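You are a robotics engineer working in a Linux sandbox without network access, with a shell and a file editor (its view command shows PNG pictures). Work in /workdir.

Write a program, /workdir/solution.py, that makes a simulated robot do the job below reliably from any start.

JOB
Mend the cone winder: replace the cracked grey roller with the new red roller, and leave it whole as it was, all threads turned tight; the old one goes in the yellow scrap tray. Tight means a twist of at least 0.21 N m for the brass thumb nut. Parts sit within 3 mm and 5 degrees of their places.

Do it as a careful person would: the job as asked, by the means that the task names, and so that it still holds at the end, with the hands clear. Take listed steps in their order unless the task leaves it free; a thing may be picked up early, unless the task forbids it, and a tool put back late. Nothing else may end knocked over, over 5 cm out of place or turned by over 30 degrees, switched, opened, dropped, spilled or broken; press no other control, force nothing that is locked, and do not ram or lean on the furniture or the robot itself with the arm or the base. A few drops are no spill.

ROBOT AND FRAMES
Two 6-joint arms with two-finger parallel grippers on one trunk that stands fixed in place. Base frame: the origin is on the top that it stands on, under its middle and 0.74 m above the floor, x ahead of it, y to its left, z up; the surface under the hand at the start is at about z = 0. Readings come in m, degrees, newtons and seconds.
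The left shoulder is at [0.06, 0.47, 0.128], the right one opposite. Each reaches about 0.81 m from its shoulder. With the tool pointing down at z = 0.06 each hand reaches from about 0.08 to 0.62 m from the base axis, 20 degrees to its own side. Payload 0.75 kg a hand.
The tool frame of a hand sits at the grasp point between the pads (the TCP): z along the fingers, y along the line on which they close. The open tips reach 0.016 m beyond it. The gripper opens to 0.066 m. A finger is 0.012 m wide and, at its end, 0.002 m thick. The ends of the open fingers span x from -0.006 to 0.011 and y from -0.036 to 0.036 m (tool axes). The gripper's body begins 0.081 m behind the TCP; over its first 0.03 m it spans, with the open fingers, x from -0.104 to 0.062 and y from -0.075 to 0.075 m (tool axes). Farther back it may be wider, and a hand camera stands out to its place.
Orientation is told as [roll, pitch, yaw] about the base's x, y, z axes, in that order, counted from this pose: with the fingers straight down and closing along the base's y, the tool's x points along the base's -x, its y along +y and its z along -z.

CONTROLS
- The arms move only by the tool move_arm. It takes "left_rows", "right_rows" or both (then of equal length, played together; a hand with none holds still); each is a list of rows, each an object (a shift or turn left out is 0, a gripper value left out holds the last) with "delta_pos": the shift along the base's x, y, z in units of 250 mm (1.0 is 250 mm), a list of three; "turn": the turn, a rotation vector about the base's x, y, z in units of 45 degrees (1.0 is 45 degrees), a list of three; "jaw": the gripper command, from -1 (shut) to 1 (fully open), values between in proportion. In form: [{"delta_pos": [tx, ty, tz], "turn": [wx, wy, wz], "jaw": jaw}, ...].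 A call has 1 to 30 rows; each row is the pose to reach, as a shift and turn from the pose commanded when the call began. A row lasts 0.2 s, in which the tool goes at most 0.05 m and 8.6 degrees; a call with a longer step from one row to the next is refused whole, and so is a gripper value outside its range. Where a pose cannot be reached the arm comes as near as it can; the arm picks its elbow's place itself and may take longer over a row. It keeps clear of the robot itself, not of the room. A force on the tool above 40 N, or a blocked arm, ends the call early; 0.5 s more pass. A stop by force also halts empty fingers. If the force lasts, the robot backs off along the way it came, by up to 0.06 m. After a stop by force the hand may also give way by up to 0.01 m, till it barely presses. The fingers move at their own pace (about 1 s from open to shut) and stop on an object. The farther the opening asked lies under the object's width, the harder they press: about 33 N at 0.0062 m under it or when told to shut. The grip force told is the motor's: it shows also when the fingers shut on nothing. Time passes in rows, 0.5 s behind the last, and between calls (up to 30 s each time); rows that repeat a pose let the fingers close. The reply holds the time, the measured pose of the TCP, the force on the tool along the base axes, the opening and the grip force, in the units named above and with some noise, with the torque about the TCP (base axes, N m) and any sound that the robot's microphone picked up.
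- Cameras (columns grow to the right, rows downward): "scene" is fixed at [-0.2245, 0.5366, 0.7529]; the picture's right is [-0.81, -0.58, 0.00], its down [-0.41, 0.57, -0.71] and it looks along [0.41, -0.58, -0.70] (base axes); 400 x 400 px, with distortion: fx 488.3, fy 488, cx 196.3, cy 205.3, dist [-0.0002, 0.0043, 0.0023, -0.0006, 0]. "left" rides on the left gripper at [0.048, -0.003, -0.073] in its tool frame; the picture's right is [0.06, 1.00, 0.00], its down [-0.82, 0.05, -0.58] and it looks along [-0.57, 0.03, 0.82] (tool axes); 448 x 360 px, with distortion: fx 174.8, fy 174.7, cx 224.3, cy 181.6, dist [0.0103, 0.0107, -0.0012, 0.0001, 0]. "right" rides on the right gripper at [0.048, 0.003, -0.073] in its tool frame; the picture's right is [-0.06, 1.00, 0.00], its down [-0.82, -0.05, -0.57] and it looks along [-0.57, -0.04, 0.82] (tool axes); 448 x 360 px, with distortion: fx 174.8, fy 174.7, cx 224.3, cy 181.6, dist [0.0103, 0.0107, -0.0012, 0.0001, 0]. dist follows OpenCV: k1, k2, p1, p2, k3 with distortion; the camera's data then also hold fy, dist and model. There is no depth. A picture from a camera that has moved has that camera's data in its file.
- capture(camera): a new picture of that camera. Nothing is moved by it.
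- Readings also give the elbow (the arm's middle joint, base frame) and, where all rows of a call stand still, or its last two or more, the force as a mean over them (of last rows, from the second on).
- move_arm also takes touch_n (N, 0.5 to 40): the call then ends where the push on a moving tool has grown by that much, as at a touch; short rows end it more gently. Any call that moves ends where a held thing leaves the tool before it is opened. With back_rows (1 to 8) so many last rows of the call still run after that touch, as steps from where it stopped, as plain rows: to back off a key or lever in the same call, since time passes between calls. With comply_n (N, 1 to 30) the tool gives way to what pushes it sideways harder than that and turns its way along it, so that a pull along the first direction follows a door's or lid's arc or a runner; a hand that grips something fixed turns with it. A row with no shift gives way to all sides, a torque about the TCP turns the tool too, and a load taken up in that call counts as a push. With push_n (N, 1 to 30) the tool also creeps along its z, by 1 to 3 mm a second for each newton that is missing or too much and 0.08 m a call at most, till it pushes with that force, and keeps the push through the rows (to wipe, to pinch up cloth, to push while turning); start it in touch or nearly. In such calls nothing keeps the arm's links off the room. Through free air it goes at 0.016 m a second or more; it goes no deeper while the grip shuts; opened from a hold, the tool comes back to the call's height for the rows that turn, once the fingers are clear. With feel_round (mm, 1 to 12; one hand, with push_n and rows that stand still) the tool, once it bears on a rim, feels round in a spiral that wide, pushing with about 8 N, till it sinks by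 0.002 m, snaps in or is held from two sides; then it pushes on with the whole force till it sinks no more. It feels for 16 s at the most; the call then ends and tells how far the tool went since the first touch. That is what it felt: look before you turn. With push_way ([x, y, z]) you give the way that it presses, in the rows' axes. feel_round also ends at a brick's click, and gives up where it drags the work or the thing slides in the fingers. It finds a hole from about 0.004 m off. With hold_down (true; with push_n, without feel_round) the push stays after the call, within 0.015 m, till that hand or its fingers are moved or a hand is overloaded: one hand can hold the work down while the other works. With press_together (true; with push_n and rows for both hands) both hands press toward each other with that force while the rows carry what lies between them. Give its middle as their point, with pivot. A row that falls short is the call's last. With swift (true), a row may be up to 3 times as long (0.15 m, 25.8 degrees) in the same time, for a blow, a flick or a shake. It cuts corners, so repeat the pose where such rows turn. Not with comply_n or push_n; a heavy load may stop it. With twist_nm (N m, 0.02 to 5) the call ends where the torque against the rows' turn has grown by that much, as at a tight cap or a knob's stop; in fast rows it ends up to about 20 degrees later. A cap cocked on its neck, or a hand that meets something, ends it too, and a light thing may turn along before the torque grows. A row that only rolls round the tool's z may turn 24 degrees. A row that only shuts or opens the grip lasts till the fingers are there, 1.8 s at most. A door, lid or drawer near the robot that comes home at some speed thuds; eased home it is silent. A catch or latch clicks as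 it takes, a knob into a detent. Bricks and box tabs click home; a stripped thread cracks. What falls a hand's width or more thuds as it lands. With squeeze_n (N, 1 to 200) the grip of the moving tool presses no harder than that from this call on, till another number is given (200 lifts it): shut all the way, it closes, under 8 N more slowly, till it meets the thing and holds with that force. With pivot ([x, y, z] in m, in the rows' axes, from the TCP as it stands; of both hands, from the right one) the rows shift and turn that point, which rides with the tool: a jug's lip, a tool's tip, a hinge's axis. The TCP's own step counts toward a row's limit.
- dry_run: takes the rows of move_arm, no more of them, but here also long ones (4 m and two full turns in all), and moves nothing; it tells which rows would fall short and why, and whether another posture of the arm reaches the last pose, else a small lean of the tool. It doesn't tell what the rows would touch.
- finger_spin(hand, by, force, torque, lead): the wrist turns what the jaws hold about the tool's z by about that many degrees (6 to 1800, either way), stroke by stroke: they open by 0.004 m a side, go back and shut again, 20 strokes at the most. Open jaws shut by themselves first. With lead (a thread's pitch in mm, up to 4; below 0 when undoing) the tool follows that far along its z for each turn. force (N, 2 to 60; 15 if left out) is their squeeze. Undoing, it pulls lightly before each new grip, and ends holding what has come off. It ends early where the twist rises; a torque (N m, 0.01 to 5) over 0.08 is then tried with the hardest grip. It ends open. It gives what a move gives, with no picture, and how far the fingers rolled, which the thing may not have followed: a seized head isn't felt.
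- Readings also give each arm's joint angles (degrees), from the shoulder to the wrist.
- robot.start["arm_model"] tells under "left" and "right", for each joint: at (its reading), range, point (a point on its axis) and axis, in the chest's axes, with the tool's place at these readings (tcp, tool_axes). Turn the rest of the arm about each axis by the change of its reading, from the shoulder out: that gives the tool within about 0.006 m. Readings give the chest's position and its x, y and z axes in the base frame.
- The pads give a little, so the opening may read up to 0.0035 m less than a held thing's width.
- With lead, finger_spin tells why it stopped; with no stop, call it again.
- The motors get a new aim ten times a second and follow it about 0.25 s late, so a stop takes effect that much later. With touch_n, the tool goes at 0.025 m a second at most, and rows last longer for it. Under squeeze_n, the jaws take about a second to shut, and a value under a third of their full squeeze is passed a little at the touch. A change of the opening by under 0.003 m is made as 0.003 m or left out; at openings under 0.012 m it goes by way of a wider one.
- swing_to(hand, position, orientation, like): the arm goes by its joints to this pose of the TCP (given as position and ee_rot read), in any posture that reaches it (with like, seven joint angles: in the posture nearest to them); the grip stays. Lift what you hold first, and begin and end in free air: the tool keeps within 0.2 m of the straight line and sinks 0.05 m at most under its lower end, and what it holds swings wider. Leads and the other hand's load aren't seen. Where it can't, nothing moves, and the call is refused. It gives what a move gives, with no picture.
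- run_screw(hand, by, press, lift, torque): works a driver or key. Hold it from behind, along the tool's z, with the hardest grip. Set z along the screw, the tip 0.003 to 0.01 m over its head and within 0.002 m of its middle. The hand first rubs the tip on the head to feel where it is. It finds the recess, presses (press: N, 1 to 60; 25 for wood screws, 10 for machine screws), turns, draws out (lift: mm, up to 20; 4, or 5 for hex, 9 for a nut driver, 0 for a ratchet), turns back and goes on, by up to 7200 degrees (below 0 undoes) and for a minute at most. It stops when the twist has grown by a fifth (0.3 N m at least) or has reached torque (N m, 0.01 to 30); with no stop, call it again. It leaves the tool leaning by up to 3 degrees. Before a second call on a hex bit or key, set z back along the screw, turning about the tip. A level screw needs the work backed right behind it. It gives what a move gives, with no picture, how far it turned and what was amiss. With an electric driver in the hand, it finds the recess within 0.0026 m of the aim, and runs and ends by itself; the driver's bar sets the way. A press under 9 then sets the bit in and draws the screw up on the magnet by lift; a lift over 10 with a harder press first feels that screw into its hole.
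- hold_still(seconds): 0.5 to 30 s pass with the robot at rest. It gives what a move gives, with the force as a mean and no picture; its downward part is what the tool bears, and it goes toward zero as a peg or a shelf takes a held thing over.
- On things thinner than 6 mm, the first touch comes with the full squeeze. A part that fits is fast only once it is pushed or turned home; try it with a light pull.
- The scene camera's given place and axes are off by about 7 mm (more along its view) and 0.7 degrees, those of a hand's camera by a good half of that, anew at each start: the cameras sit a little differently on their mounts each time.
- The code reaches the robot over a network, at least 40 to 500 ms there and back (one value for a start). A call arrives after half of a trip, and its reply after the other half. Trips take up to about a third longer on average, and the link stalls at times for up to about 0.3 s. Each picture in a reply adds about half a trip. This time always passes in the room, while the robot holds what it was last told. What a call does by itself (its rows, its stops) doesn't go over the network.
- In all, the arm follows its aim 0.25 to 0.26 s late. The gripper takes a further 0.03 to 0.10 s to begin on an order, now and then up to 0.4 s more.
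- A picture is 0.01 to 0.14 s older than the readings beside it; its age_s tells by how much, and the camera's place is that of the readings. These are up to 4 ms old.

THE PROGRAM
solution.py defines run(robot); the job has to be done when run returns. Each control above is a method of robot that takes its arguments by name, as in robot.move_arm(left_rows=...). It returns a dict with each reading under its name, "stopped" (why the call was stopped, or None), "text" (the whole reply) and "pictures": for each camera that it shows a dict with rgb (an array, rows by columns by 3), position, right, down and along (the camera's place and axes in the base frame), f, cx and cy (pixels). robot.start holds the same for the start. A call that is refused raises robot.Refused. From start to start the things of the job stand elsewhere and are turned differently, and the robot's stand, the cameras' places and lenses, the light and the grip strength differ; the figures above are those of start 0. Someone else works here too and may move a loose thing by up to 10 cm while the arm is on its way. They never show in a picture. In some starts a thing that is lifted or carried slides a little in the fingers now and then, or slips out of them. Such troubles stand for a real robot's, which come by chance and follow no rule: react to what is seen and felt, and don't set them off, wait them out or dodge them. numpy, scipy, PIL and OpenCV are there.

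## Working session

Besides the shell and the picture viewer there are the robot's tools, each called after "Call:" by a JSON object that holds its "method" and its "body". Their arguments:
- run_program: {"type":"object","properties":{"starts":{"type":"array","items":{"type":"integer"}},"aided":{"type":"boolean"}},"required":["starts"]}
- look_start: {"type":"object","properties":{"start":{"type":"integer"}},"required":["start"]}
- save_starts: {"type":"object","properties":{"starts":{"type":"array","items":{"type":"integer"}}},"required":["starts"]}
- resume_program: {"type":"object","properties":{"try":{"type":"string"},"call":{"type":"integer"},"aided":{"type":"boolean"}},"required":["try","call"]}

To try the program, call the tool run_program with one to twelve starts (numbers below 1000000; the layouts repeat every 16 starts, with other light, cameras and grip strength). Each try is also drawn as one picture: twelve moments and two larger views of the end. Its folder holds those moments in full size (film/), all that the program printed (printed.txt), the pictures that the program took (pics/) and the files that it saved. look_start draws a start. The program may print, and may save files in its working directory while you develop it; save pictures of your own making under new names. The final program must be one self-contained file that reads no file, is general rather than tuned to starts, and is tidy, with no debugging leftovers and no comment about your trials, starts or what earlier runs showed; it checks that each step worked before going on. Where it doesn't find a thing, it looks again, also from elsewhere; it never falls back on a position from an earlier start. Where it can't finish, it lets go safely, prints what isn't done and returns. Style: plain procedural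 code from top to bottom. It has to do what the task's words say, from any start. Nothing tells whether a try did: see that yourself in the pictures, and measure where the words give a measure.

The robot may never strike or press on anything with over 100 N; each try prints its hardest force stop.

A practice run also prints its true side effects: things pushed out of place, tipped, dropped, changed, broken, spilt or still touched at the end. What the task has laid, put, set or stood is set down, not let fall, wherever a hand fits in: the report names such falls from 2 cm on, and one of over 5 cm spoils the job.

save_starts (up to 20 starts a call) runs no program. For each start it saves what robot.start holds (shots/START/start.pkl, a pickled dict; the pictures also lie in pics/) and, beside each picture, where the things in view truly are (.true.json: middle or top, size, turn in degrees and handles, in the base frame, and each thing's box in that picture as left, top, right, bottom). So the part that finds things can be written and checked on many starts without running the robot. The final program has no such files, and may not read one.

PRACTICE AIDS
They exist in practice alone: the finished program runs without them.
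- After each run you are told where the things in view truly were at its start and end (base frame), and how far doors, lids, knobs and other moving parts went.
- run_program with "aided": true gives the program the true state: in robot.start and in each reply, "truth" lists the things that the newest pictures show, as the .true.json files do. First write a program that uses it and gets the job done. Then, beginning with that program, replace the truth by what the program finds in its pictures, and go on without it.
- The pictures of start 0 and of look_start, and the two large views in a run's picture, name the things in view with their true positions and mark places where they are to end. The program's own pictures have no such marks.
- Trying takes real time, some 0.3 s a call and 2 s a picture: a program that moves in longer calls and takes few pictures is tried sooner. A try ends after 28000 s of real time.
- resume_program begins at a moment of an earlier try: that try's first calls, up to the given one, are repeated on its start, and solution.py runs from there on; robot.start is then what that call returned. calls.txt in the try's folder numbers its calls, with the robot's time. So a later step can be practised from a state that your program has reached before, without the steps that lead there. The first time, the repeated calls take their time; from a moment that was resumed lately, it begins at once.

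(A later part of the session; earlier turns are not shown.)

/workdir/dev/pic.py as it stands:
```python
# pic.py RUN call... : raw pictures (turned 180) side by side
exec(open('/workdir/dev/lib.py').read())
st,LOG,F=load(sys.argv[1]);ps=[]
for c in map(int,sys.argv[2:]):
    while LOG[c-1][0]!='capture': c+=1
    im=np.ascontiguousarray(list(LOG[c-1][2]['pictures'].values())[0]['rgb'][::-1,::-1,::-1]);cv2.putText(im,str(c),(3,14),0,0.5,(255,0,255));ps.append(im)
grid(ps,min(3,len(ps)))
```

Call:
{"method": "run_program", "body": {"starts": [19,23,24,26,28,29]}}

```text
start 19: the program ran to its end; ended at 2175 s after 1118 calls; force stops 0; side effects: none; picture: runs/056_start19/film.png
truly, at the start (base frame, m): blue winder base middle [0.145, -0.065, 0.052], turned -83.0 degrees; crank wheel middle [0.139, -0.02, 0.043], turned -83.0 degrees; new red roller middle [0.142, -0.283, 0.03], turned -106.0 degrees; bridge bar middle [0.148, -0.092, 0.044], turned -83.0 degrees; cream winding core middle [0.148, -0.092, 0.099], turned -83.0 degrees; brass thumb nut middle [0.102, -0.098, 0.055], turned -83.0 degrees; brass thumb nut middle [0.195, -0.086, 0.055], turned -83.0 degrees; cracked grey roller middle [0.148, -0.092, 0.042], turned -83.0 degrees; scrap top [0.11, 0.284, 0.004], turned -77.0 degrees; blue towel middle [0.29, 0.516, 0.026], its own corners [[0.234, 0.43, 0.009], [0.267, 0.485, 0.001], [0.325, 0.6, 0.001], [0.23, 0.48, 0.014]], 16% lying open; spares board middle [0.142, -0.283, 0.003], turned -106.0 degrees; cone winder leaflet middle [0.427, 0.015, 0.133], turned -81.0 degrees; yellow scrap tray middle [0.11, 0.284, 0.013], turned -77.0 degrees
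truly, at the end (base frame, m): blue winder base middle [0.145, -0.066, 0.052], turned -83.0 degrees; crank wheel middle [0.139, -0.021, 0.043], turned -83.0 degrees; new red roller middle [0.148, -0.093, 0.042], turned -99.0 degrees; bridge bar middle [0.148, -0.093, 0.044], turned -83.0 degrees; cream winding core middle [0.148, -0.093, 0.099], turned -82.0 degrees; brass thumb nut middle [0.101, -0.099, 0.055], turned 140.0 degrees; brass thumb nut middle [0.195, -0.088, 0.055], turned 93.0 degrees; cracked grey roller middle [0.108, 0.285, 0.028], turned 14.0 degrees; scrap top [0.11, 0.284, 0.004], turned -77.0 degrees; blue towel middle [0.29, 0.516, 0.026], its own corners [[0.234, 0.43, 0.009], [0.267, 0.485, 0.001], [0.325, 0.6, 0.001], [0.23, 0.48, 0.014]], 16% lying open; spares board middle [0.141, -0.283, 0.003], turned -106.0 degrees; yellow scrap tray middle [0.11, 0.284, 0.013], turned -77.0 degrees; cone winder leaflet middle [0.427, 0.015, 0.133], turned -81.0 degrees
 214   !! DROP far nut at [ 190. -283.   45.]
 216   XX go_over: the far nut slipped
Trouble: the far nut slipped.
 453   !! DROP bar at [ 214. -383.   29.]
 455   XX go_over: the bar slipped
Trouble: the bar slipped.
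The far nut is tight: the wrist read 0.48 N m.
The near nut is tight: the wrist read 0.53 N m.
1070   !! DROP core at [ 396. -558.   30.]
1072   XX go_over: the core slipped
Trouble: the core slipped.
The winder is mended.
cpu 51.0 calls 1118 pics 144

start 23: the program ran to its end; ended at 2383 s after 1065 calls; force stops 0; side effects: none; picture: runs/056_start23/film.png
truly, at the start (base frame, m): blue winder base middle [0.169, -0.115, 0.052], turned -109.0 degrees; crank wheel middle [0.184, -0.072, 0.043], turned -109.0 degrees; new red roller middle [0.204, -0.368, 0.03], turned -69.0 degrees; bridge bar middle [0.16, -0.141, 0.044], turned -109.0 degrees; cream winding core middle [0.16, -0.141, 0.099], turned -109.0 degrees; brass thumb nut middle [0.116, -0.125, 0.055], turned -109.0 degrees; brass thumb nut middle [0.205, -0.156, 0.055], turned -109.0 degrees; cracked grey roller middle [0.16, -0.141, 0.042], turned -109.0 degrees; scrap top [0.158, 0.228, 0.004], turned -114.0 degrees; blue towel middle [0.29, 0.466, 0.026], its own corners [[0.234, 0.38, 0.009], [0.267, 0.435, 0.001], [0.325, 0.55, 0.001], [0.23, 0.43, 0.014]], 16% lying open; spares board middle [0.204, -0.368, 0.003], turned -69.0 degrees; cone winder leaflet middle [0.435, -0.155, 0.133], turned -97.0 degrees; yellow scrap tray middle [0.158, 0.228, 0.013], turned -114.0 degrees
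truly, at the end (base frame, m): blue winder base middle [0.169, -0.115, 0.052], turned -109.0 degrees; crank wheel middle [0.184, -0.072, 0.043], turned -109.0 degrees; new red roller middle [0.16, -0.141, 0.042], turned -88.0 degrees; bridge bar middle [0.16, -0.14, 0.044], turned -109.0 degrees; cream winding core middle [0.16, -0.14, 0.099], turned -109.0 degrees; brass thumb nut middle [0.116, -0.125, 0.055], turned 90.0 degrees; brass thumb nut middle [0.204, -0.156, 0.055], turned 96.0 degrees; cracked grey roller middle [0.155, 0.23, 0.028], turned 0.0 degrees; scrap top [0.158, 0.228, 0.004], turned -114.0 degrees; spares board middle [0.205, -0.368, 0.003], turned -69.0 degrees; blue towel middle [0.29, 0.466, 0.026], its own corners [[0.234, 0.38, 0.009], [0.267, 0.435, 0.001], [0.325, 0.55, 0.001], [0.23, 0.43, 0.014]], 16% lying open; yellow scrap tray middle [0.158, 0.228, 0.013], turned -114.0 degrees; cone winder leaflet middle [0.435, -0.155, 0.133], turned -97.0 degrees
 499   !! DROP grey roller at [158. 233.  30.]
 501   XX go_over: the grey roller slipped
Trouble: the grey roller slipped.
The far nut is tight: the wrist read 0.46 N m.
The near nut is tight: the wrist read 0.48 N m.
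 989   !! DROP core at [ 339. -491.   30.]
 991   XX go_over: the core slipped
Trouble: the core slipped.
The winder is mended.
cpu 43.5 calls 1065 pics 138

start 24: the program ran to its end; ended at 2530 s after 1189 calls; force stops 0; side effects: none; picture: runs/056_start24/film.png
truly, at the start (base frame, m): blue winder base middle [0.166, 0.008, 0.052], turned -92.0 degrees; crank wheel middle [0.168, 0.053, 0.043], turned -92.0 degrees; new red roller middle [0.114, -0.26, 0.03], turned -107.0 degrees; bridge bar middle [0.165, -0.02, 0.044], turned -92.0 degrees; cream winding core middle [0.165, -0.02, 0.099], turned -92.0 degrees; brass thumb nut middle [0.118, -0.018, 0.055], turned -92.0 degrees; brass thumb nut middle [0.212, -0.022, 0.055], turned -92.0 degrees; cracked grey roller middle [0.165, -0.02, 0.042], turned -92.0 degrees; scrap top [0.195, 0.311, 0.004], turned -78.0 degrees; cone winder leaflet middle [0.418, -0.001, 0.133], turned -92.0 degrees; yellow scrap tray middle [0.195, 0.311, 0.013], turned -78.0 degrees; spares board middle [0.114, -0.26, 0.003], turned -107.0 degrees
truly, at the end (base frame, m): blue winder base middle [0.167, 0.003, 0.052], turned -94.0 degrees; crank wheel middle [0.169, 0.048, 0.043], turned -93.0 degrees; new red roller middle [0.165, -0.025, 0.042], turned -116.0 degrees; bridge bar middle [0.164, -0.025, 0.044], turned -94.0 degrees; cream winding core middle [0.164, -0.024, 0.099], turned -94.0 degrees; brass thumb nut middle [0.118, -0.021, 0.055], turned 85.0 degrees; brass thumb nut middle [0.212, -0.027, 0.055], turned 41.0 degrees; cracked grey roller middle [0.195, 0.31, 0.028], turned 24.0 degrees; scrap top [0.195, 0.311, 0.004], turned -78.0 degrees; yellow scrap tray middle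 [0.195, 0.311, 0.013], turned -78.0 degrees; spares board middle [0.114, -0.26, 0.003], turned -107.0 degrees; blue towel middle [0.29, 0.566, 0.026], its own corners [[0.234, 0.48, 0.009], [0.267, 0.535, 0.001], [0.325, 0.65, 0.001], [0.23, 0.53, 0.014]], 16% lying open; cone winder leaflet middle [0.418, -0.001, 0.133], turned -92.0 degrees
 421   !! DROP near nut at [ 166. -182.   30.]
 423   XX go_over: the near nut slipped
Trouble: the near nut slipped.
 488   !! DROP bar at [ 253. -501.   28.]
 490   XX go_over: the bar slipped
Trouble: the bar slipped.
 720   !! DROP far nut at [ 294. -477.   26.]
 722   XX go_over: the far nut slipped
Trouble: the far nut slipped.
The far nut is tight: the wrist read 0.43 N m.
The near nut is tight: the wrist read 0.39 N m.
The winder is mended.
cpu 53.3 calls 1189 pics 145

start 26: the program ran to its end; ended at 1515 s after 686 calls; force stops 0; side effects: none; picture: runs/056_start26/film.png
truly, at the start (base frame, m): blue winder base middle [0.178, 0.034, 0.052], turned -116.0 degrees; crank wheel middle [0.198, 0.075, 0.043], turned -116.0 degrees; new red roller middle [0.105, -0.246, 0.03], turned -79.0 degrees; bridge bar middle [0.166, 0.009, 0.044], turned -116.0 degrees; cream winding core middle [0.166, 0.009, 0.099], turned -116.0 degrees; brass thumb nut middle [0.124, 0.03, 0.055], turned -116.0 degrees; brass thumb nut middle [0.209, -0.011, 0.055], turned -116.0 degrees; cracked grey roller middle [0.166, 0.009, 0.042], turned -116.0 degrees; scrap top [0.214, 0.289, 0.004], turned -100.0 degrees; cone winder leaflet middle [0.434, -0.035, 0.133], turned -93.0 degrees; yellow scrap tray middle [0.214, 0.289, 0.013], turned -100.0 degrees; spares board middle [0.105, -0.246, 0.003], turned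 -79.0 degrees
truly, at the end (base frame, m): blue winder base middle [0.178, 0.033, 0.052], turned -115.0 degrees; crank wheel middle [0.197, 0.074, 0.043], turned -115.0 degrees; new red roller middle [0.105, -0.246, 0.03], turned -79.0 degrees; bridge bar middle [0.172, -0.102, 0.01], turned -91.0 degrees; cream winding core middle [0.398, -0.56, 0.043], turned -89.0 degrees; brass thumb nut middle [0.357, -0.482, 0.008], turned -113.0 degrees; brass thumb nut middle [0.3, -0.483, 0.008], turned -156.0 degrees; cracked grey roller middle [0.166, 0.008, 0.042], turned -115.0 degrees; scrap top [0.214, 0.289, 0.004], turned -100.0 degrees; yellow scrap tray middle [0.214, 0.289, 0.013], turned -100.0 degrees; blue towel middle [0.29, 0.566, 0.026], its own corners [[0.234, 0.48, 0.009], [0.267, 0.535, 0.001], [0.325, 0.65, 0.001], [0.23, 0.53, 0.014]], 16% lying open; spares board middle [0.105, -0.246, 0.003], turned -79.0 degrees; cone winder leaflet middle [0.434, -0.035, 0.133], turned -93.0 degrees
 251   !! DROP far nut at [ 199. -195.   26.]
 253   XX go_over: the far nut slipped
Trouble: the far nut slipped.
 468   !! move_arm t=1027.0 stopped=stopped in row 4 (right hand): the held thing left the tool; the commanded pose is now the measured one stopped in
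 468   XX go_over: the near nut slipped
Trouble: the near nut slipped.
 488   !! move_arm t=1059.1 stopped=stopped in row 10 (right hand): the held thing left the tool; the commanded pose is now the measured one stopped i
 488   XX unscrew: the near nut does not turn
Trouble: the near nut does not turn.
 578   !! DROP bar at [174. -85. 114.]
 579   !! move_arm t=1240.3 stopped=None heard: thud
 580   XX go_over: the bar slipped
Trouble: the bar slipped.
 606    XX locate: the bar is not to be seen within reach
Trouble: the bar is not to be seen within reach.
 625    XX locate: the bar is not to be seen within reach
Trouble: the bar is not to be seen within reach.
 643    XX locate: the bar is not to be seen within reach
Trouble: the bar is not to be seen within reach.
 665    XX locate: the bar is not to be seen within reach
Trouble: the bar is not to be seen within reach.
 685    XX locate: the bar is not to be seen within reach
Trouble: the bar is not to be seen within reach.
Not done: take off the bar; calibrate the left arm; put the grey roller in the tray; fit the red roller; put the bar back; screw the far nut tight; screw the near nut tight; put the cone core back; take the hand away.
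cpu 84.9 calls 686 pics 113

start 28: the program ran to its end; ended at 2393 s after 1310 calls; force stops 0; side effects: none; picture: runs/056_start28/film.png
truly, at the start (base frame, m): blue winder base middle [0.173, 0.006, 0.052], turned -122.0 degrees; crank wheel middle [0.197, 0.045, 0.043], turned -122.0 degrees; new red roller middle [0.123, -0.224, 0.03], turned -84.0 degrees; bridge bar middle [0.159, -0.017, 0.044], turned -122.0 degrees; cream winding core middle [0.159, -0.017, 0.099], turned -122.0 degrees; brass thumb nut middle [0.119, 0.008, 0.055], turned -122.0 degrees; brass thumb nut middle [0.199, -0.042, 0.055], turned -122.0 degrees; cracked grey roller middle [0.159, -0.017, 0.042], turned -122.0 degrees; scrap top [0.12, 0.257, 0.004], turned -123.0 degrees; cone winder leaflet middle [0.439, -0.065, 0.133], turned -91.0 degrees; spares board middle [0.123, -0.224, 0.003], turned -84.0 degrees; yellow scrap tray middle [0.12, 0.257, 0.013], turned -123.0 degrees
truly, at the end (base frame, m): blue winder base middle [0.174, -0.001, 0.052], turned -122.0 degrees; crank wheel middle [0.198, 0.036, 0.043], turned -121.0 degrees; new red roller middle [0.159, -0.025, 0.042], turned -108.0 degrees; bridge bar middle [0.158, -0.024, 0.044], turned -122.0 degrees; cream winding core middle [0.159, -0.025, 0.099], turned -123.0 degrees; brass thumb nut middle [0.119, 0.0, 0.055], turned 101.0 degrees; brass thumb nut middle [0.199, -0.05, 0.055], turned 102.0 degrees; cracked grey roller middle [0.118, 0.259, 0.028], turned -26.0 degrees; scrap top [0.12, 0.257, 0.004], turned -123.0 degrees; yellow scrap tray middle [0.12, 0.257, 0.013], turned -123.0 degrees; blue towel middle [0.29, 0.566, 0.026], its own corners [[0.234, 0.48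, 0.009], [0.267, 0.535, 0.001], [0.325, 0.65, 0.001], [0.23, 0.53, 0.014]], 16% lying open; spares board middle [0.123, -0.224, 0.003], turned -84.0 degrees; cone winder leaflet middle [0.439, -0.065, 0.133], turned -91.0 degrees
 577    !! DROP red roller at [162. -24.  99.]
 581    XX see_grip: the red roller slipped
Trouble: the red roller slipped.
 713    !! DROP far nut at [202. -49.  62.]
 717    !! move_arm t=1346.7 stopped=stopped in row 5 (right hand): the held thing left the tool; the commanded pose is now the measured one stopped i
 719    XX see_grip: the far nut slipped
Trouble: the far nut slipped.
The far nut is tight: the wrist read 0.45 N m.
The near nut is tight: the wrist read 0.42 N m.
1151    !! DROP core at [163. -30.  69.]
1276    XX pass_tip: the core does not go on
Trouble: the core does not go on.
1283   XX look: the core is not to be seen in the hand
Trouble: the core is not to be seen in the hand.
1299    XX see_grip: the core slipped
Trouble: the core slipped.
The winder is mended.
cpu 47.8 calls 1310 pics 180

start 29: the program ran to its end; ended at 2375 s after 1332 calls; force stops 0; side effects: none; picture: runs/056_start29/film.png
truly, at the start (base frame, m): blue winder base middle [0.184, -0.122, 0.052], turned -89.0 degrees; crank wheel middle [0.183, -0.077, 0.043], turned -89.0 degrees; new red roller middle [0.16, -0.335, 0.03], turned -55.0 degrees; bridge bar middle [0.184, -0.149, 0.044], turned -89.0 degrees; cream winding core middle [0.184, -0.149, 0.099], turned -89.0 degrees; brass thumb nut middle [0.137, -0.15, 0.055], turned -89.0 degrees; brass thumb nut middle [0.231, -0.148, 0.055], turned -89.0 degrees; cracked grey roller middle [0.184, -0.149, 0.042], turned -89.0 degrees; scrap top [0.104,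 0.218, 0.004], turned -130.0 degrees; blue towel middle [0.29, 0.466, 0.026], its own corners [[0.234, 0.38, 0.009], [0.267, 0.435, 0.001], [0.325, 0.55, 0.001], [0.23, 0.43, 0.014]], 16% lying open; spares board middle [0.16, -0.335, 0.003], turned -55.0 degrees; yellow scrap tray middle [0.104, 0.218, 0.013], turned -130.0 degrees; cone winder leaflet middle [0.417, -0.056, 0.133], turned -94.0 degrees
truly, at the end (base frame, m): blue winder base middle [0.183, -0.125, 0.052], turned -90.0 degrees; crank wheel middle [0.184, -0.08, 0.043], turned -92.0 degrees; new red roller middle [0.183, -0.153, 0.042], turned -68.0 degrees; bridge bar middle [0.182, -0.153, 0.044], turned -90.0 degrees; cream winding core middle [0.183, -0.152, 0.099], turned 103.0 degrees; brass thumb nut middle [0.136, -0.152, 0.055], turned 131.0 degrees; brass thumb nut middle [0.23, -0.153, 0.055], turned 134.0 degrees; cracked grey roller middle [0.101, 0.219, 0.028], turned -97.0 degrees; scrap top [0.104, 0.217, 0.004], turned -130.0 degrees; blue towel middle [0.29, 0.466, 0.026], its own corners [[0.234, 0.38, 0.009], [0.267, 0.435, 0.001], [0.325, 0.55, 0.001], [0.23, 0.43, 0.014]], 16% lying open; spares board middle [0.154, -0.333, 0.003], turned -52.0 degrees; yellow scrap tray middle [0.104, 0.217, 0.013], turned -130.0 degrees; cone winder leaflet middle [0.417, -0.056, 0.133], turned -94.0 degrees
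  47    XX draw_off: the core slipped
Trouble: the core slipped.
 526  !! DROP grey roller at [177. -30.  77.]
 528  XX go_over: the grey roller slipped
Trouble: the grey roller slipped.
 604   !! move_arm t=1143.6 stopped=stopped in row 8 (right hand): the held thing left the tool; the commanded pose is now the measured one stopped in
 604   XX go_over: the red roller slipped
Trouble: the red roller slipped.
 653   !! DROP red roller at [ 185. -157.   40.]
 656   XX see_grip: the red roller slipped
Trouble: the red roller slipped.
The far nut is tight: the wrist read 0.41 N m.
 937   !! DROP near nut at [ 348. -479.   26.]
 939   XX go_over: the near nut slipped
Trouble: the near nut slipped.
The near nut is tight: the wrist read 0.51 N m.
1190   !! DROP core at [ 189. -298.  112.]
1191   !! move_arm t=2152.4 stopped=None heard: thud
1192   XX go_over: the core slipped
Trouble: the core slipped.
The winder is mended.
cpu 89.4 calls 1332 pics 185
```

```bash
cd /workdir && cut -c1-200 runs/056_start26/trace.txt | awk '$1>=455 && $1<=495' | head -50; cut -c1-170 runs/056_start26/trace.txt | awk '$1>=578 && $1<=607'; python3 dev/pic.py 056_start26 470 490 583 586 590 598
```

```text
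 455   roll True [-0.8 0.2 8.6 | -0.1 0.4 45.2] w 25.0 F [ 2 10  1] b 0.0 Tz 0.01
 460   look f377 0.72/154 W [168.2 5.2 0.7 | 0.2 0.1 -115.9] held 0.82/61 grip [0.6 0.1 0.6 | -0.2 -0.6 0.3] seat [-0.2 0.6 5.7 | 0.1 -0.1 0.6]
 460   draw_off 
 465    slide True [-0.5 -0.2 0.0 | 0.4 0.2 0.2] w 25.0 F [ -2 -15  -6] b 0.0 Tz 0.03
 466    look f379 0.70/152 W [168.4 5.3 0.8 | 0.2 0.1 -115.7] held 0.95/69 grip [0.6 0.2 0.7 | -0.2 -0.8 0.3] seat [0.1 0.4 18.0 | -0.2 -0.6 0.2]
 467  set_down ['near nut']
 468   !! move_arm t=1027.0 stopped=stopped in row 4 (right hand): the held thing left the tool; the commanded pose is now the measured one stopped in row 4 (right hand): the held thing left the tool;
 468   XX go_over: the near nut slipped
 468 recover ['near nut']
 472  look f381 0.91/245 W [168.0 5.4 0.3 | 0.2 0.3 -115.4]
 474  look f382 0.86/245 W [167.9 5.4 0.2 | 0.1 0.2 -115.4]
 474  seat near nut f388 0.81/65 [-0.1 0.1 5.9 | -1.1 0.3 1.7]
 474 park ['near nut']
 474  unscrew ['near nut']
 476   look f389 0.84/244 W [168.0 5.6 0.4 | 0.1 0.3 -115.4]
 478   look f390 0.78/220 W [167.8 5.5 0.6 | 0.1 0.2 -115.5]
 482   slide True [-0.2 0.3 -1.1 | -0.3 0.0 0.1] w 42.0 F [ 3 15  5] b 1.5 Tz 0.06
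 488   !! move_arm t=1059.1 stopped=stopped in row 10 (right hand): the held thing left the tool; the commanded pose is now the measured one stopped in row 10 (right hand): the held thing left the too
 488   roll False [-16.8 -4.4 8.6 | 0.4 1.7 20.0] w 0.0 F [ 2 13  2] b 0.0 Tz 0.04
 488   XX unscrew: the near nut does not turn
 488 recover ['near nut']
 492  look f391 0.90/244 W [168.3 5.2 0.3 | 0.2 0.2 -115.3]
 494  look f392 0.83/241 W [168.2 4.9 0.2 | 0.2 0.3 -115.2]
 494  seat near nut f398 0.89/71 [-0.1 0.3 6.1 | -0.3 0.1 0.0]
 494 park ['near nut']
 494  unscrew ['near nut']
 578   !! DROP bar at [174. -85. 114.]
 579   !! move_arm t=1240.3 stopped=None heard: thud
 580   XX go_over: the bar slipped
 580 recover ['bar']
 583  look f419 1.00/376 W [167.8 5.3 0.4 | 0.1 0.3 -115.2]
 585  look f420 1.00/394 W [167.9 5.3 0.3 | 0.1 0.3 -115.2]
 585  seat bar f430 0.27/40 False
 585 park ['bar']
 585  take_from_table ['bar']
 585   locate ['bar']
 585    close_in ['bar']
 588     loose bar [ 173 -104   -5] -1 f432 0.66/97; bar [ 176 -104   -8] -1 f433 0.66/95 
 588     no reach
 591    loose bar [ 173 -104    0] -1 f499 0.61/70; bar [ 158 -104   -5] -1 f500 0.48/54 
 591    close_in ['bar']
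 593     loose bar [ 174 -104    0] -1 f516 0.78/93; bar [ 174 -104    0] -1 f517 0.76/90 
 593     no reach
 593    close_in ['bar']
 595     loose bar [ 174 -102    6] -1 f625 0.91/125; bar [ 174 -103    0] -1 f584 0.68/89 
 595     no reach
 597    loose bar [ 174 -104    4] -1 f651 0.82/84; bar [ 189 -103    2] -1 f652 0.60/61 
 599    loose  none, best ['f673 0.38/58 [355 -25   2]', 'f670 0.38/53 [355 -12   4]']
 601    loose bar [ 173 -102    5] 179 f687 0.82/64; bar [ 173 -102    5] 179 f688 0.82/64 
 601    close_in ['bar']
 603     loose  none, best ['f763 0.58/75 [130  -9  19]', 'f739 0.48/69 [137  -1  19]']
 606    loose  none, best ['f776 0.28/41 [ 137 -520    3]', 'f773 0.28/42 [ 115 -542    3]']
 606    XX locate: the bar is not to be seen within reach
 606 recover ['bar']
 606 park ['bar']
 606  take_from_table ['bar']
 606   locate ['bar']
 606    close_in ['bar']
```

View /workdir/pics/m.png

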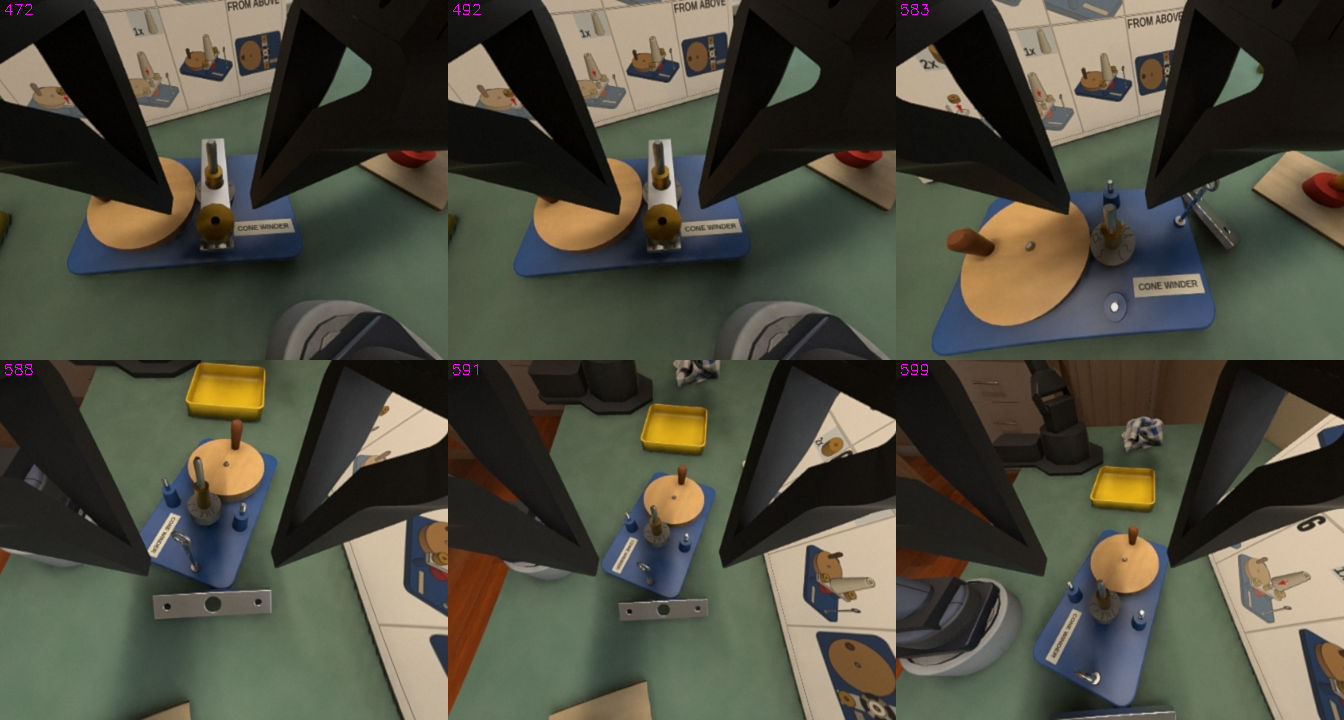

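```bash
cd /workdir && cat mk.sh && wc -l src/*.py dev/hooks.py && ls runs | tail -8
```

```text
#!/bin/bash
cat src/[a-z]_*.py "$@" dev/hooks.py > solution.py && python3 -m py_compile solution.py
   96 src/a_geom.py
  269 src/b_arm.py
  253 src/c_see.py
  157 src/d_model.py
   61 src/e_cal.py
  871 src/f_job.py
  107 dev/hooks.py
 1814 total
054_start27
055_start3
056_start19
056_start23
056_start24
056_start26
056_start28
056_start29
```

```bash
cd /workdir && cat src/f_job.py | sed -n 1,420p
```

```text
# ---------------------------------------------------------------- getting about

class Trouble(Exception):
    """A step did not work."""


def must(worked, why):
    if not worked:
        raise Trouble(why)


HAND_YAW = {"left": -90 * DEG, "right": 90 * DEG}  # keeps the gripper's long side off the far edge of the table
LOOKOUTS = {"right": [(0.18, -0.15), (0.19, -0.3), (0.33, -0.5), (0.18, -0.02)],
            "left": [(0.18, 0.24), (0.18, 0.08), (0.25, 0.33)]}
GATE = (0.19, -0.31)     # the way between the winder and the right arm's side of the table
SIDE = -0.42             # where that side begins
FAR, EDGE = 0.31, -0.34  # the hand keeps out of the corner beyond these, where the leaflet stands
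KEEP_OUT = body(*[np.array([[x, EDGE, z], [0.6, EDGE, z], [0.6, 0.3, z], [x, 0.3, z]]) / MM
                  for x, z in ((FAR, 0), (FAR + 0.1, 0.27))])


def polar(arm, point):
    """A point's distance and bearing from the arm's shoulder."""
    dx, dy = point[:2] - arm.points[0, :2]
    return np.hypot(dx, dy), np.arctan2(dy, dx)


def lean_to(arm, x, y, height=0.0):
    """How far the hand has to lean outward to get to a place with its elbow still well bent."""
    distance = polar(arm, np.array([x, y]))[0] + 0.7 * max(height - 0.15, 0)
    return np.interp(distance, [0.433, 0.66], [-10 * DEG, 38 * DEG])


def apart(a, b):
    return np.hypot(*(a[:2, 3] - b[:2, 3]))


def lowest(arm, pose):
    """The height of the fingertips, or of the underside of what they hold."""
    if arm.held:
        return apply(pose @ arm.grip, corners_of(*FORMS[arm.held].shape))[:, 2].min()
    return apply(pose, [0, 0, FINGER.tip])[2]


def holds(arm):
    return abs(arm.width - FORMS[arm.held].width) < 4 * MM


def check_hold(arm):
    must(not arm.held or holds(arm), "the %s slipped" % arm.held)


def move(arm, *goals, pace=0.03):
    arrived = travel(arm, goals, pace)
    check_hold(arm)
    must(arrived, "the %s arm was stopped: %s" % (arm.name, arm.reply["stopped"]))


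def hand_points(width):
    """Points all over the two fingers and the gripper's body, in the tool's frame."""
    fingers = [ndimage.zoom(hull.reshape(2, 2, 2, 3), (4, 2.5, 1.5, 1), order=1) for hull in finger_hulls(width)]
    gripper = np.mgrid[-104:66:11j, -75:75:9j, -80:-150:2j].reshape(3, -1).T * MM
    return np.r_[np.reshape(fingers, (-1, 3)), gripper]


def obstacles(job, arm, but=None):
    """The bodies of the winder and of the loose parts."""
    bodies = [] if arm.winder is None else placed(winder_bodies(job.fitted), arm.winder)
    for name, (kind, pose) in job.places.items():
        bodies += [] if name == but else placed(FORMS[kind].shape, pose)
    return bodies


def headroom(bodies, points, margin):
    """How far the points lie above the bodies, where they come within margin of them."""
    least = np.inf
    for each in bodies:
        rings = np.linspace(each.low, each.high, 2 + int(np.linalg.norm((each.high - each.low).mean(0)) / 0.025))
        for corners in np.hstack([rings[:-1], rings[1:]]):
            ring = footprint(corners) @ [1, 1j]
            sides = np.roll(ring, -1) - ring
            outside = -((points @ [1, 1j, 0] - ring[:, None]) * (np.abs(sides) / sides)[:, None]).imag
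            least = min(least, points[outside.max(0) < margin, 2].min(initial=np.inf) - corners[:, 2].max())
    return least


def at_height(arm, pose, height):
    return raised(pose, height - lowest(arm, pose))


def waypoints(arm, goal):
    """Closely spaced poses on the way to the goal."""
    stops = [arm.pose, goal]
    if arm.name == "right" and (arm.pose[1, 3] < SIDE) != (goal[1, 3] < SIDE):
        stops.insert(1, shift(*GATE, goal[2, 3]) @ down(HAND_YAW["right"]))
    for k in reversed(range(1, len(stops))):
        a, b = stops[k - 1:k + 1]
        if abs(yaw_of(a) - yaw_of(b)) > 150 * DEG:  # the wrist can't roll right round
            stops.insert(k, shift(*(a + b)[:3, 3] / 2) @ down((yaw_of(a) + yaw_of(b)) / 2))
    poses = stops[:1]
    for a, b in zip(stops, stops[1:]):
        way = gap(a, b)
        count = int(max(np.hypot(*way[:2]) / 0.02, np.linalg.norm(way[3:]) / (12 * DEG))) + 1
        poses += [moved(a, way * (k + 1) / count) for k in range(count)]
    return poses


def go_over(job, arm, goal):
    """Goes to the goal, or above it where it lies low; a part is carried no higher than it has to be."""
    poses, bodies = waypoints(arm, goal), obstacles(job, arm)
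    points = hand_points(max(arm.width, (arm.jaw + 1) * OPEN / 2))[::2]
    if arm.held:
        points = np.r_[points, apply(arm.grip, corners_of(*FORMS[arm.held].shape))[::2]]
    ends = [lowest(arm, arm.pose), lowest(arm, goal)]
    needs = [0.012 - headroom(bodies, apply(at_height(arm, pose, 0), points), 0.02) for pose in poses]
    needs = np.maximum(ndimage.maximum_filter1d(needs, 3), 0.03 if arm.held else max(0.1, min(ends)))
    needs[[0, -1]] = np.maximum(needs[[0, -1]], ends)
    steps = np.arange(len(poses))
    heights = (needs - 0.02 * np.abs(steps - steps[:, None])).max(1)
    if heights[0] > ends[0] + 5 * MM:
        move(arm, at_height(arm, arm.pose, heights[0]), pace=0.015)
    move(arm, *[at_height(arm, pose, height) for pose, height in zip(poses[1:], heights[1:])])


def look_down(job, arm, x, y, height=0.22):
    """A picture from above a place, or from as near as the leaflet and the robot itself allow."""
    if x > FAR - 0.04 and y > EDGE - 0.12:
        x, y = (x, EDGE - 0.12) if y < EDGE else (FAR - 0.04, y)
    x = max(x, np.interp(abs(y), [0.1, 0.2, 0.3, 0.38], [0.15, 0.06, 0.06, 0.21]))
    go_over(job, arm, shift(x, y, height) @ down(HAND_YAW[arm.name], lean_to(arm, x, y, height)))
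    return capture(arm)


def retire(job, arm):
    x, y = (0.25, 0.35) if arm.name == "left" else (0.24, -0.39)
    go_over(job, arm, shift(x, y, 0.24) @ down(HAND_YAW[arm.name] / 2))


# ---------------------------------------------------------------- finding the winder

UNKNOWN = np.r_[[20 * MM] * 2, 15 * MM, [4 * DEG] * 2, 6 * DEG]    # how far a thing may lie from a guess
LOOSE = np.r_[[8 * MM] * 2, 4 * MM, [1.5 * DEG] * 2, 6 * DEG]
TILTED = np.r_[[8 * MM] * 2, 4 * MM, [10 * DEG] * 2, 6 * DEG]
RESTING = np.r_[[8 * MM] * 2, 0.8 * MM, [1 * DEG] * 2, 6 * DEG]
KNOWN = np.r_[[3 * MM] * 2, 1.5 * MM, [0.3 * DEG] * 2, 1 * DEG]
SEATED = np.r_[[0.7 * MM] * 2, 5 * MM, [1 * DEG] * 2, 2 * DEG]
CAUGHT = np.r_[[2.5 * MM] * 2, 5 * MM, [8 * DEG] * 3]
IN_HAND = np.r_[4 * MM, 0.5 * MM, 1.5 * MM, 0.5 * DEG, 1.5 * DEG, 0.5 * DEG]
SLID = np.r_[10 * MM, 2 * MM, 6 * MM, 0.5 * DEG, 1.5 * DEG, 0.5 * DEG]
ASKEW = np.r_[6 * MM, 1 * MM, 6 * MM, 8 * DEG, 12 * DEG, 1 * DEG]


def level(pose, height=0.0):
    return flat(*pose[:2, 3], yaw_of(pose), height)


def blind(arm, view, margin=2):
    return hidden(view, [(FORMS[arm.held].shape, view.tool @ arm.grip)] if arm.held else [], margin)


def is_good(found, count, share=0.6):
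    """Whether that share of a fit's edges match, and that many of them; fewer do where the share is higher."""
    return found.share > share and merit(found) >= share * count


def merit(found):
    return found.share * found.count


def best(fits):
    return max(fits, key=merit)


def find(view, bodies, mask, near, radius, period, sigma, ignored=0):
    """The fits of a thing at this pose and all round it; ignored pixels start no fit."""
    cell = 4 * MM if np.abs(bodies[-1].low).max() > 0.065 else 2 * MM
    yaws = np.arange(0, max(period, DEG), 5 * DEG)
    return [fit(view, bodies, pose, sigma, mask, (10, 7, 5, 3, 2, 2) if cell > 3 * MM else (5, 3, 2, 2))
            for pose in [near] + search(view, bodies, mask | ignored, near[:3, 3], radius, yaws, cell, 5)]


def find_winder(job, arm, sigma):
    for x, y in LOOKOUTS[arm.name][::3] * 2 if arm.name == "right" else [(0.18, 0.08), (0.2, 0.15)] * 2:
        view = look_down(job, arm, x, y, 0.25)
        found = best(find(view, winder_bodies(job.fitted), blind(arm, view, 6), flat(x, y), 0.3, ONE_WAY, sigma))
        if is_good(found, 80):
            arm.winder = level(found.pose)
            return
    raise Trouble("the winder is not to be seen")


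def see_grip(arm, view):
    """Measures how the part in the hand sits; False if it isn't made out."""
    check_hold(arm)
    each, mask, guess = FORMS[arm.held], hidden(view, margin=1), view.tool @ arm.grip
    found = fit(view, each.shape, guess, IN_HAND, mask, (5, 3, 2, 2))
    if not is_good(found, 35, 0.75):
        wide = best(fit(view, each.shape, guess, sigma, mask, (16, 12, 8, 5, 3, 3, 2, 2), each.hold)
                    for sigma in (SLID, ASKEW))
        found = wide if merit(wide) > 1.3 * merit(found) else found
    if is_good(found, 35):
        arm.grip = inverse(view.tool) @ found.pose
    return is_good(found, 35)


def look(job, arm):
    """Measures the winder, and how the part in the hand sits, in one picture."""
    view = capture(arm)
    if arm.held:  # on the winder it may be too hidden
        must(see_grip(arm, view) or arm.tied, "the %s is not to be seen in the hand" % arm.held)
    bodies, mask = winder_bodies(job.fitted), blind(arm, view)
    found = fit(view, bodies, level(arm.winder), KNOWN, mask, (5, 3, 2, 2))
    if not is_good(found, 60):
        found = best([found, fit(view, bodies, level(arm.winder), LOOSE, mask, (14, 10, 7, 5, 3, 2, 2))])
    must(is_good(found, 70, 0.48), "the winder is not where it was")
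    arm.winder = found.pose
    return view


def seat_offset(job, arm, name, lifts, sigmas=(SEATED,)):
    """How far a part is seen from its place on the winder, at about one of these lifts; None if it isn't there."""
    view = look(job, arm)
    mask = hidden(view, [(winder_bodies(job.fitted, name), arm.winder)])
    seat = arm.winder @ PARTS[name].seat
    found = best(fit(view, FORMS[name].shape, raised(seat, lift), sigma, mask, (7, 5, 3, 2, 2))
                 for lift, sigma in product(lifts, sigmas))
    return gap(seat, found.pose) if is_good(found, 20) else None


# Looks that calibrate an arm: outward from the pin, sideways, height, roll, lean and opening.
SURVEY = [(-0.06, 0, 0.19, 0, -12, 0.066), (-0.1, 0, 0.13, 0, 0, 0.05), (-0.09, -0.03, 0.175, 35, 0, 0.04),
          (-0.02, 0, 0.18, -45, 0, 0.066), (0.02, 0, 0.185, -85, 0, 0.05), (0, 0, 0.185, -110, -15, 0.066),
          (-0.05, 0, 0.22, -30, 10, 0.033), (-0.02, 0, 0.18, 0, 25, 0.066)]


def survey(job, arm):
    """Calibrates the arm on the winder, seen from several sides; False if the looks don't agree."""
    views, fits, fingers = [], [], None
    side = 1 if arm.name == "right" else -1
    for out, across, height, roll, lean, width in SURVEY:
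        distance, bearing = polar(arm, arm.winder[:3, 3])
        reach = 0.52 + 0.2 * np.sin(min(lean, 20) * DEG) - 0.7 * (height - 0.13)
        goal = flat(*arm.points[0, :2], bearing) @ shift(min(distance + out, reach), side * across, height)
        arm.jaw = 2 * width / OPEN - 1
        if height > arm.pose[2, 3] + 0.03:
            move(arm, raised(arm.pose, 0.03))
        move(arm, goal @ down(side * roll * DEG, lean * DEG))
        view = capture(arm)
        found = fit(view, winder_bodies(job.fitted, reach=3), arm.winder, UNKNOWN / min(1 + len(views), 4),
                    hidden(view, margin=3), (14, 9, 5, 3, 2, 2))
        if not is_good(found, 60):
            continue
        views.append(view)
        fits.append(found)
        if len(views) in (1, 4, 7):
            fingers = fit_fingers(arm, views)
        arm.winder, misfits = calibrate(arm, views, fits, fingers)
    return len(views) >= 6 and misfits[1:].max() < 8


# ---------------------------------------------------------------- things on the table

# Where the parts that come off are best put down, the room that each needs, and what it takes up along x and y.
SPOTS = {"far nut": (0.3, -0.485, 0.04, 0.016, 0.016), "near nut": (0.355, -0.485, 0.035, 0.016, 0.016),
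         "bar": (0.3, -0.625, 0.07, 0.06, 0.016), "core": (0.395, -0.56, 0.06, 0.024, 0.024),
         "turning": (0.5, -0.62, 0.085, 0, 0)}
DECKS = np.array([2, 14, 32]) * MM  # the heights of the table or what lies flat on it, the base and the crank wheel


def choose_spots(job, arm):
    """Picks bare patches of table on the right arm's side: one for each part, and one to right a fallen part on."""
    cell = 4 * MM
    xs, ys = np.arange(0.1, 0.65, cell), np.arange(-0.8, -0.3, cell)
    gx, gy = np.meshgrid(xs, ys, indexing="ij")
    distance = np.hypot(gx - arm.points[0, 0], gy - arm.points[0, 1])
    wanted = (distance > 0.2) & (distance < 0.48) & (gx > 0.22) & (gy < SIDE - 0.035)
    bare = np.zeros(gx.shape, np.uint8)
    for x, y in [(0.32, -0.45), (0.4, -0.58)]:
        view = look_down(job, arm, x, y)
        pixels = plane_pixels(view, xs, ys, 0.0)
        light = np.log(cv2.GaussianBlur(sample(view.image, pixels), (0, 0), 0.8) + 10)
        hue, seen = light - light.mean(2, keepdims=True), is_free(hidden(view, margin=4), pixels)
        usual = np.median(hue[seen & wanted], axis=0)
        bare |= seen & (np.linalg.norm(hue - usual, axis=2) < 0.5 * np.linalg.norm(usual) + 0.02)
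    for name, (x, y, needs, half_x, half_y) in SPOTS.items():
        room = cv2.distanceTransform(bare, cv2.DIST_L2, 5) * cell
        if name == "turning":  # the hand leans far over toward +y
            room = np.minimum(room, np.roll(room, -int(0.12 / cell), axis=1))
        cost = np.hypot(gx - x, gy - y) + 20 * np.maximum(needs - room, 0) + 9 * ~wanted
        i, j = np.unravel_index(cost.argmin(), cost.shape)
        must(room[i, j] > 0.03, "there is no room on the table")
        job.spots[name] = flat(xs[i], ys[j], 0 if half_x > half_y else HAND_YAW["right"])
        bare[(np.abs(gx - xs[i]) < half_x) & (np.abs(gy - ys[j]) < half_y)] = 0


def find_tray(job, arm):
    for x, y in LOOKOUTS[arm.name] * 2:
        view = look_down(job, arm, x, y)
        found = best(find(view, TRAY, blind(arm, view, 3), flat(x, y), 0.22, np.pi / 2, LOOSE))
        if is_good(found, 50, 0.5):
            return found.pose
    raise Trouble("the tray is not to be seen")


def off_deck(arm, pose):
    """How far a loose part is seen from resting on the table, the winder's base or its crank wheel."""
    x, y, z = apply(inverse(arm.winder), pose[:3, 3])
    off_base, off_wheel = max(abs(x + 0.028) - 0.109, abs(y) - 0.064), np.hypot(x + 0.073, y) - 0.052
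    under = [off_base > 0, off_base < 0.008 and off_wheel > 0, off_wheel < 0.02]
    return np.abs(z - DECKS[under]).min()


def is_vacant(job, arm, name, pose):
    """Whether a place lies within reach, and clear of the leaflet, the robot's pole and the other parts."""
    x, y = pose[:2, 3]
    return ((x < FAR or y < EDGE) and np.hypot(x, y) > 0.06 and polar(arm, pose[:3, 3])[0] < 0.66
            and all(apart(pose, at) > 0.02 for other, (_, at) in job.places.items() if other != name))


def fits_on_decks(arm, view, each, mask, near, radius, ignored):
    """A form's fits on each surface near a place."""
    fits = []
    for deck in DECKS[:3 if apart(near, arm.winder) < radius + 0.14 else 1]:
        area = (raised(near, deck - near[2, 3]), radius)
        if deck > DECKS[0] and radius > 0.12:
            area = (arm.winder @ shift(-0.028, 0, deck), 0.12)
        fits += find(view, each.shape, mask, *area, each.period, LOOSE, ignored)
    return fits


def fit_leaning(view, shape, mask, rough):
    """The fit of a part that leans on an edge, in a list, if it is clearly better than its rough upright fit."""
    pivot, tilts = shift(0, 0, 0.015), np.arange(-36, 37, 12) * DEG
    starts = [rough.pose @ pivot @ twist([0, 0, 0, *tilt, 0]) @ inverse(pivot) for tilt in product(tilts, tilts)]
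    found = best(fit(view, shape, start, TILTED, mask, (7, 5, 3, 3, 2, 2), pivot[2, 3]) for start in starts)
    return [found] if found.share > rough.share + 0.15 else []


def see_loose(job, arm, view, name, near, radius, share, count):
    """The forms and poses in which a part shows near a place, with that share of its edges; the likeliest first."""
    mask = hidden(view, [(winder_bodies(job.fitted)[:-len(BASE)], arm.winder)])
    hued = of_hue(view, PARTS[name].hue)
    ignored = 1 - cv2.dilate(np.uint8(hued), np.ones((9, 9)))
    falls = PARTS[name].falls if name in job.unsure else []
    may_lean = name in job.unsure and radius < 0.12 and apart(near, job.spots["turning"]) > 0.04
    sightings = []
    for kind, seen in [(name, view), *product(falls, (view, silhouette(view)))]:
        fits = fits_on_decks(arm, seen, FORMS[kind], mask, near, radius, ignored)
        if may_lean and seen is view and kind in (name, "upturned nut") and 0.35 < best(fits).share < 0.8:
            fits += fit_leaning(view, FORMS[kind].shape, mask, best(fits))
        for found in fits:
            filled, off = filled_share(view, FORMS[kind].shape, found.pose, mask, hued), off_deck(arm, found.pose)
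            if (is_good(found, count, share) and (filled > 0.25 or is_good(found, 55, 0.55)) and off < 0.014
                    and is_vacant(job, arm, name, found.pose)):
                sightings.append((found.share + 0.5 * np.log(found.count) + 0.3 * filled - 12 * off, kind, found.pose))
    return [sighting[1:] for sighting in sorted(sightings, key=lambda sighting: -sighting[0])]


def find_spare(job, arm, name):
    for x, y in LOOKOUTS[arm.name][1:] + LOOKOUTS[arm.name]:
        sightings = see_loose(job, arm, look_down(job, arm, x, y, 0.2), name, flat(x, y), 0.22, 0.5, 20)
        if sightings:
            job.places[name] = sightings[0]
            return
    raise Trouble("the %s is not to be seen" % name)


def opening_for(kind):
    return FORMS[kind].width + (0.02 if "core" in kind else 0.016)


def squared(kind, pose, yaw):
    """A form's pose between fingers that close on it at this yaw: they leave it only its tilt about their line."""
    hold, tilt = FORMS[kind].hold, np.arcsin(pose[:2, 2] @ [np.cos(yaw), np.sin(yaw)])
    rot = turn([0, 0, yaw]) @ turn([0, tilt if abs(tilt) > 5 * DEG else 0, 0])
    return frame(rot, apply(pose, [0, 0, hold])) @ shift(0, 0, -hold)


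def reach_for(job, arm, name, kind, pose):
    """The tool's pose that takes a loose part from above with room for the hand; None if there is none."""
    each, usual = FORMS[kind], HAND_YAW[arm.name]
    x, y, z = apply(pose, [0, 0, each.hold])
    middle = usual * 2 / 3  # of the yaws that the wrist reaches all over this side
    turns = np.r_[wrap(yaw_of(pose) - middle, np.pi)]
    if each.period == ROUND:
        downhill = wrap(np.arctan2(pose[1, 2], pose[0, 2]) - middle, np.pi)
        turns = np.arange(-90, 90, 15) * DEG if pose[2, 2] > np.cos(15 * DEG) else np.r_[downhill]
    bodies, points = obstacles(job, arm, name) + [KEEP_OUT], hand_points(opening_for(kind))
    for margin, lean in product((4 * MM, 0), np.r_[0, 15, -15, 30, -28, 40] * DEG):
        for yaw in sorted(middle + turns, key=lambda yaw: abs(yaw - usual)):
            goal = flat(x, y, yaw, z - each.hold) @ inverse(grip_on(kind, lean))
            if headroom(bodies, apply(goal, points), margin) > -4 * MM and reaches(arm, raised(goal, 0.09), goal):
                return goal
    return None


def close_in(job, arm, name, pose):
    """Comes down over a place, looking closer and closer; gives the form and pose of the part there, or None."""
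    arm.jaw = 1.0
    view = look_down(job, arm, *pose[:2, 3], 0.13)
    for above, share, count in [(0.06, 0.5, 15), (0.03, 0.55, 22), (None, 0.6, 25)]:
        sightings = see_loose(job, arm, view, name, pose, 0.024, share, count)
        if not sightings or above is None:
            return sightings[0] if sightings else None
        kind, pose = sightings[0]
        goal = reach_for(job, arm, name, kind, pose)
        if goal is None:
            return None
        arm.jaw = 2 * opening_for(kind) / OPEN - 1
        if apart(goal, arm.pose) > 0.01 or np.linalg.norm(gap(goal, arm.pose)[3:]) > 14 * DEG:
            go_over(job, arm, goal)
        move(arm, raised(goal, above))
        view = capture(arm)


def locate(job, arm, name):
    """Looks for a loose part where it was last, then from all over this arm's side, and ends close above it."""
    last = job.places[name][1]
    sighting, tried = close_in(job, arm, name, last), []
    lookouts = sorted(LOOKOUTS[arm.name] + [tuple(last[:2, 3])], key=lambda at: np.hypot(*(at - last[:2, 3])))
```

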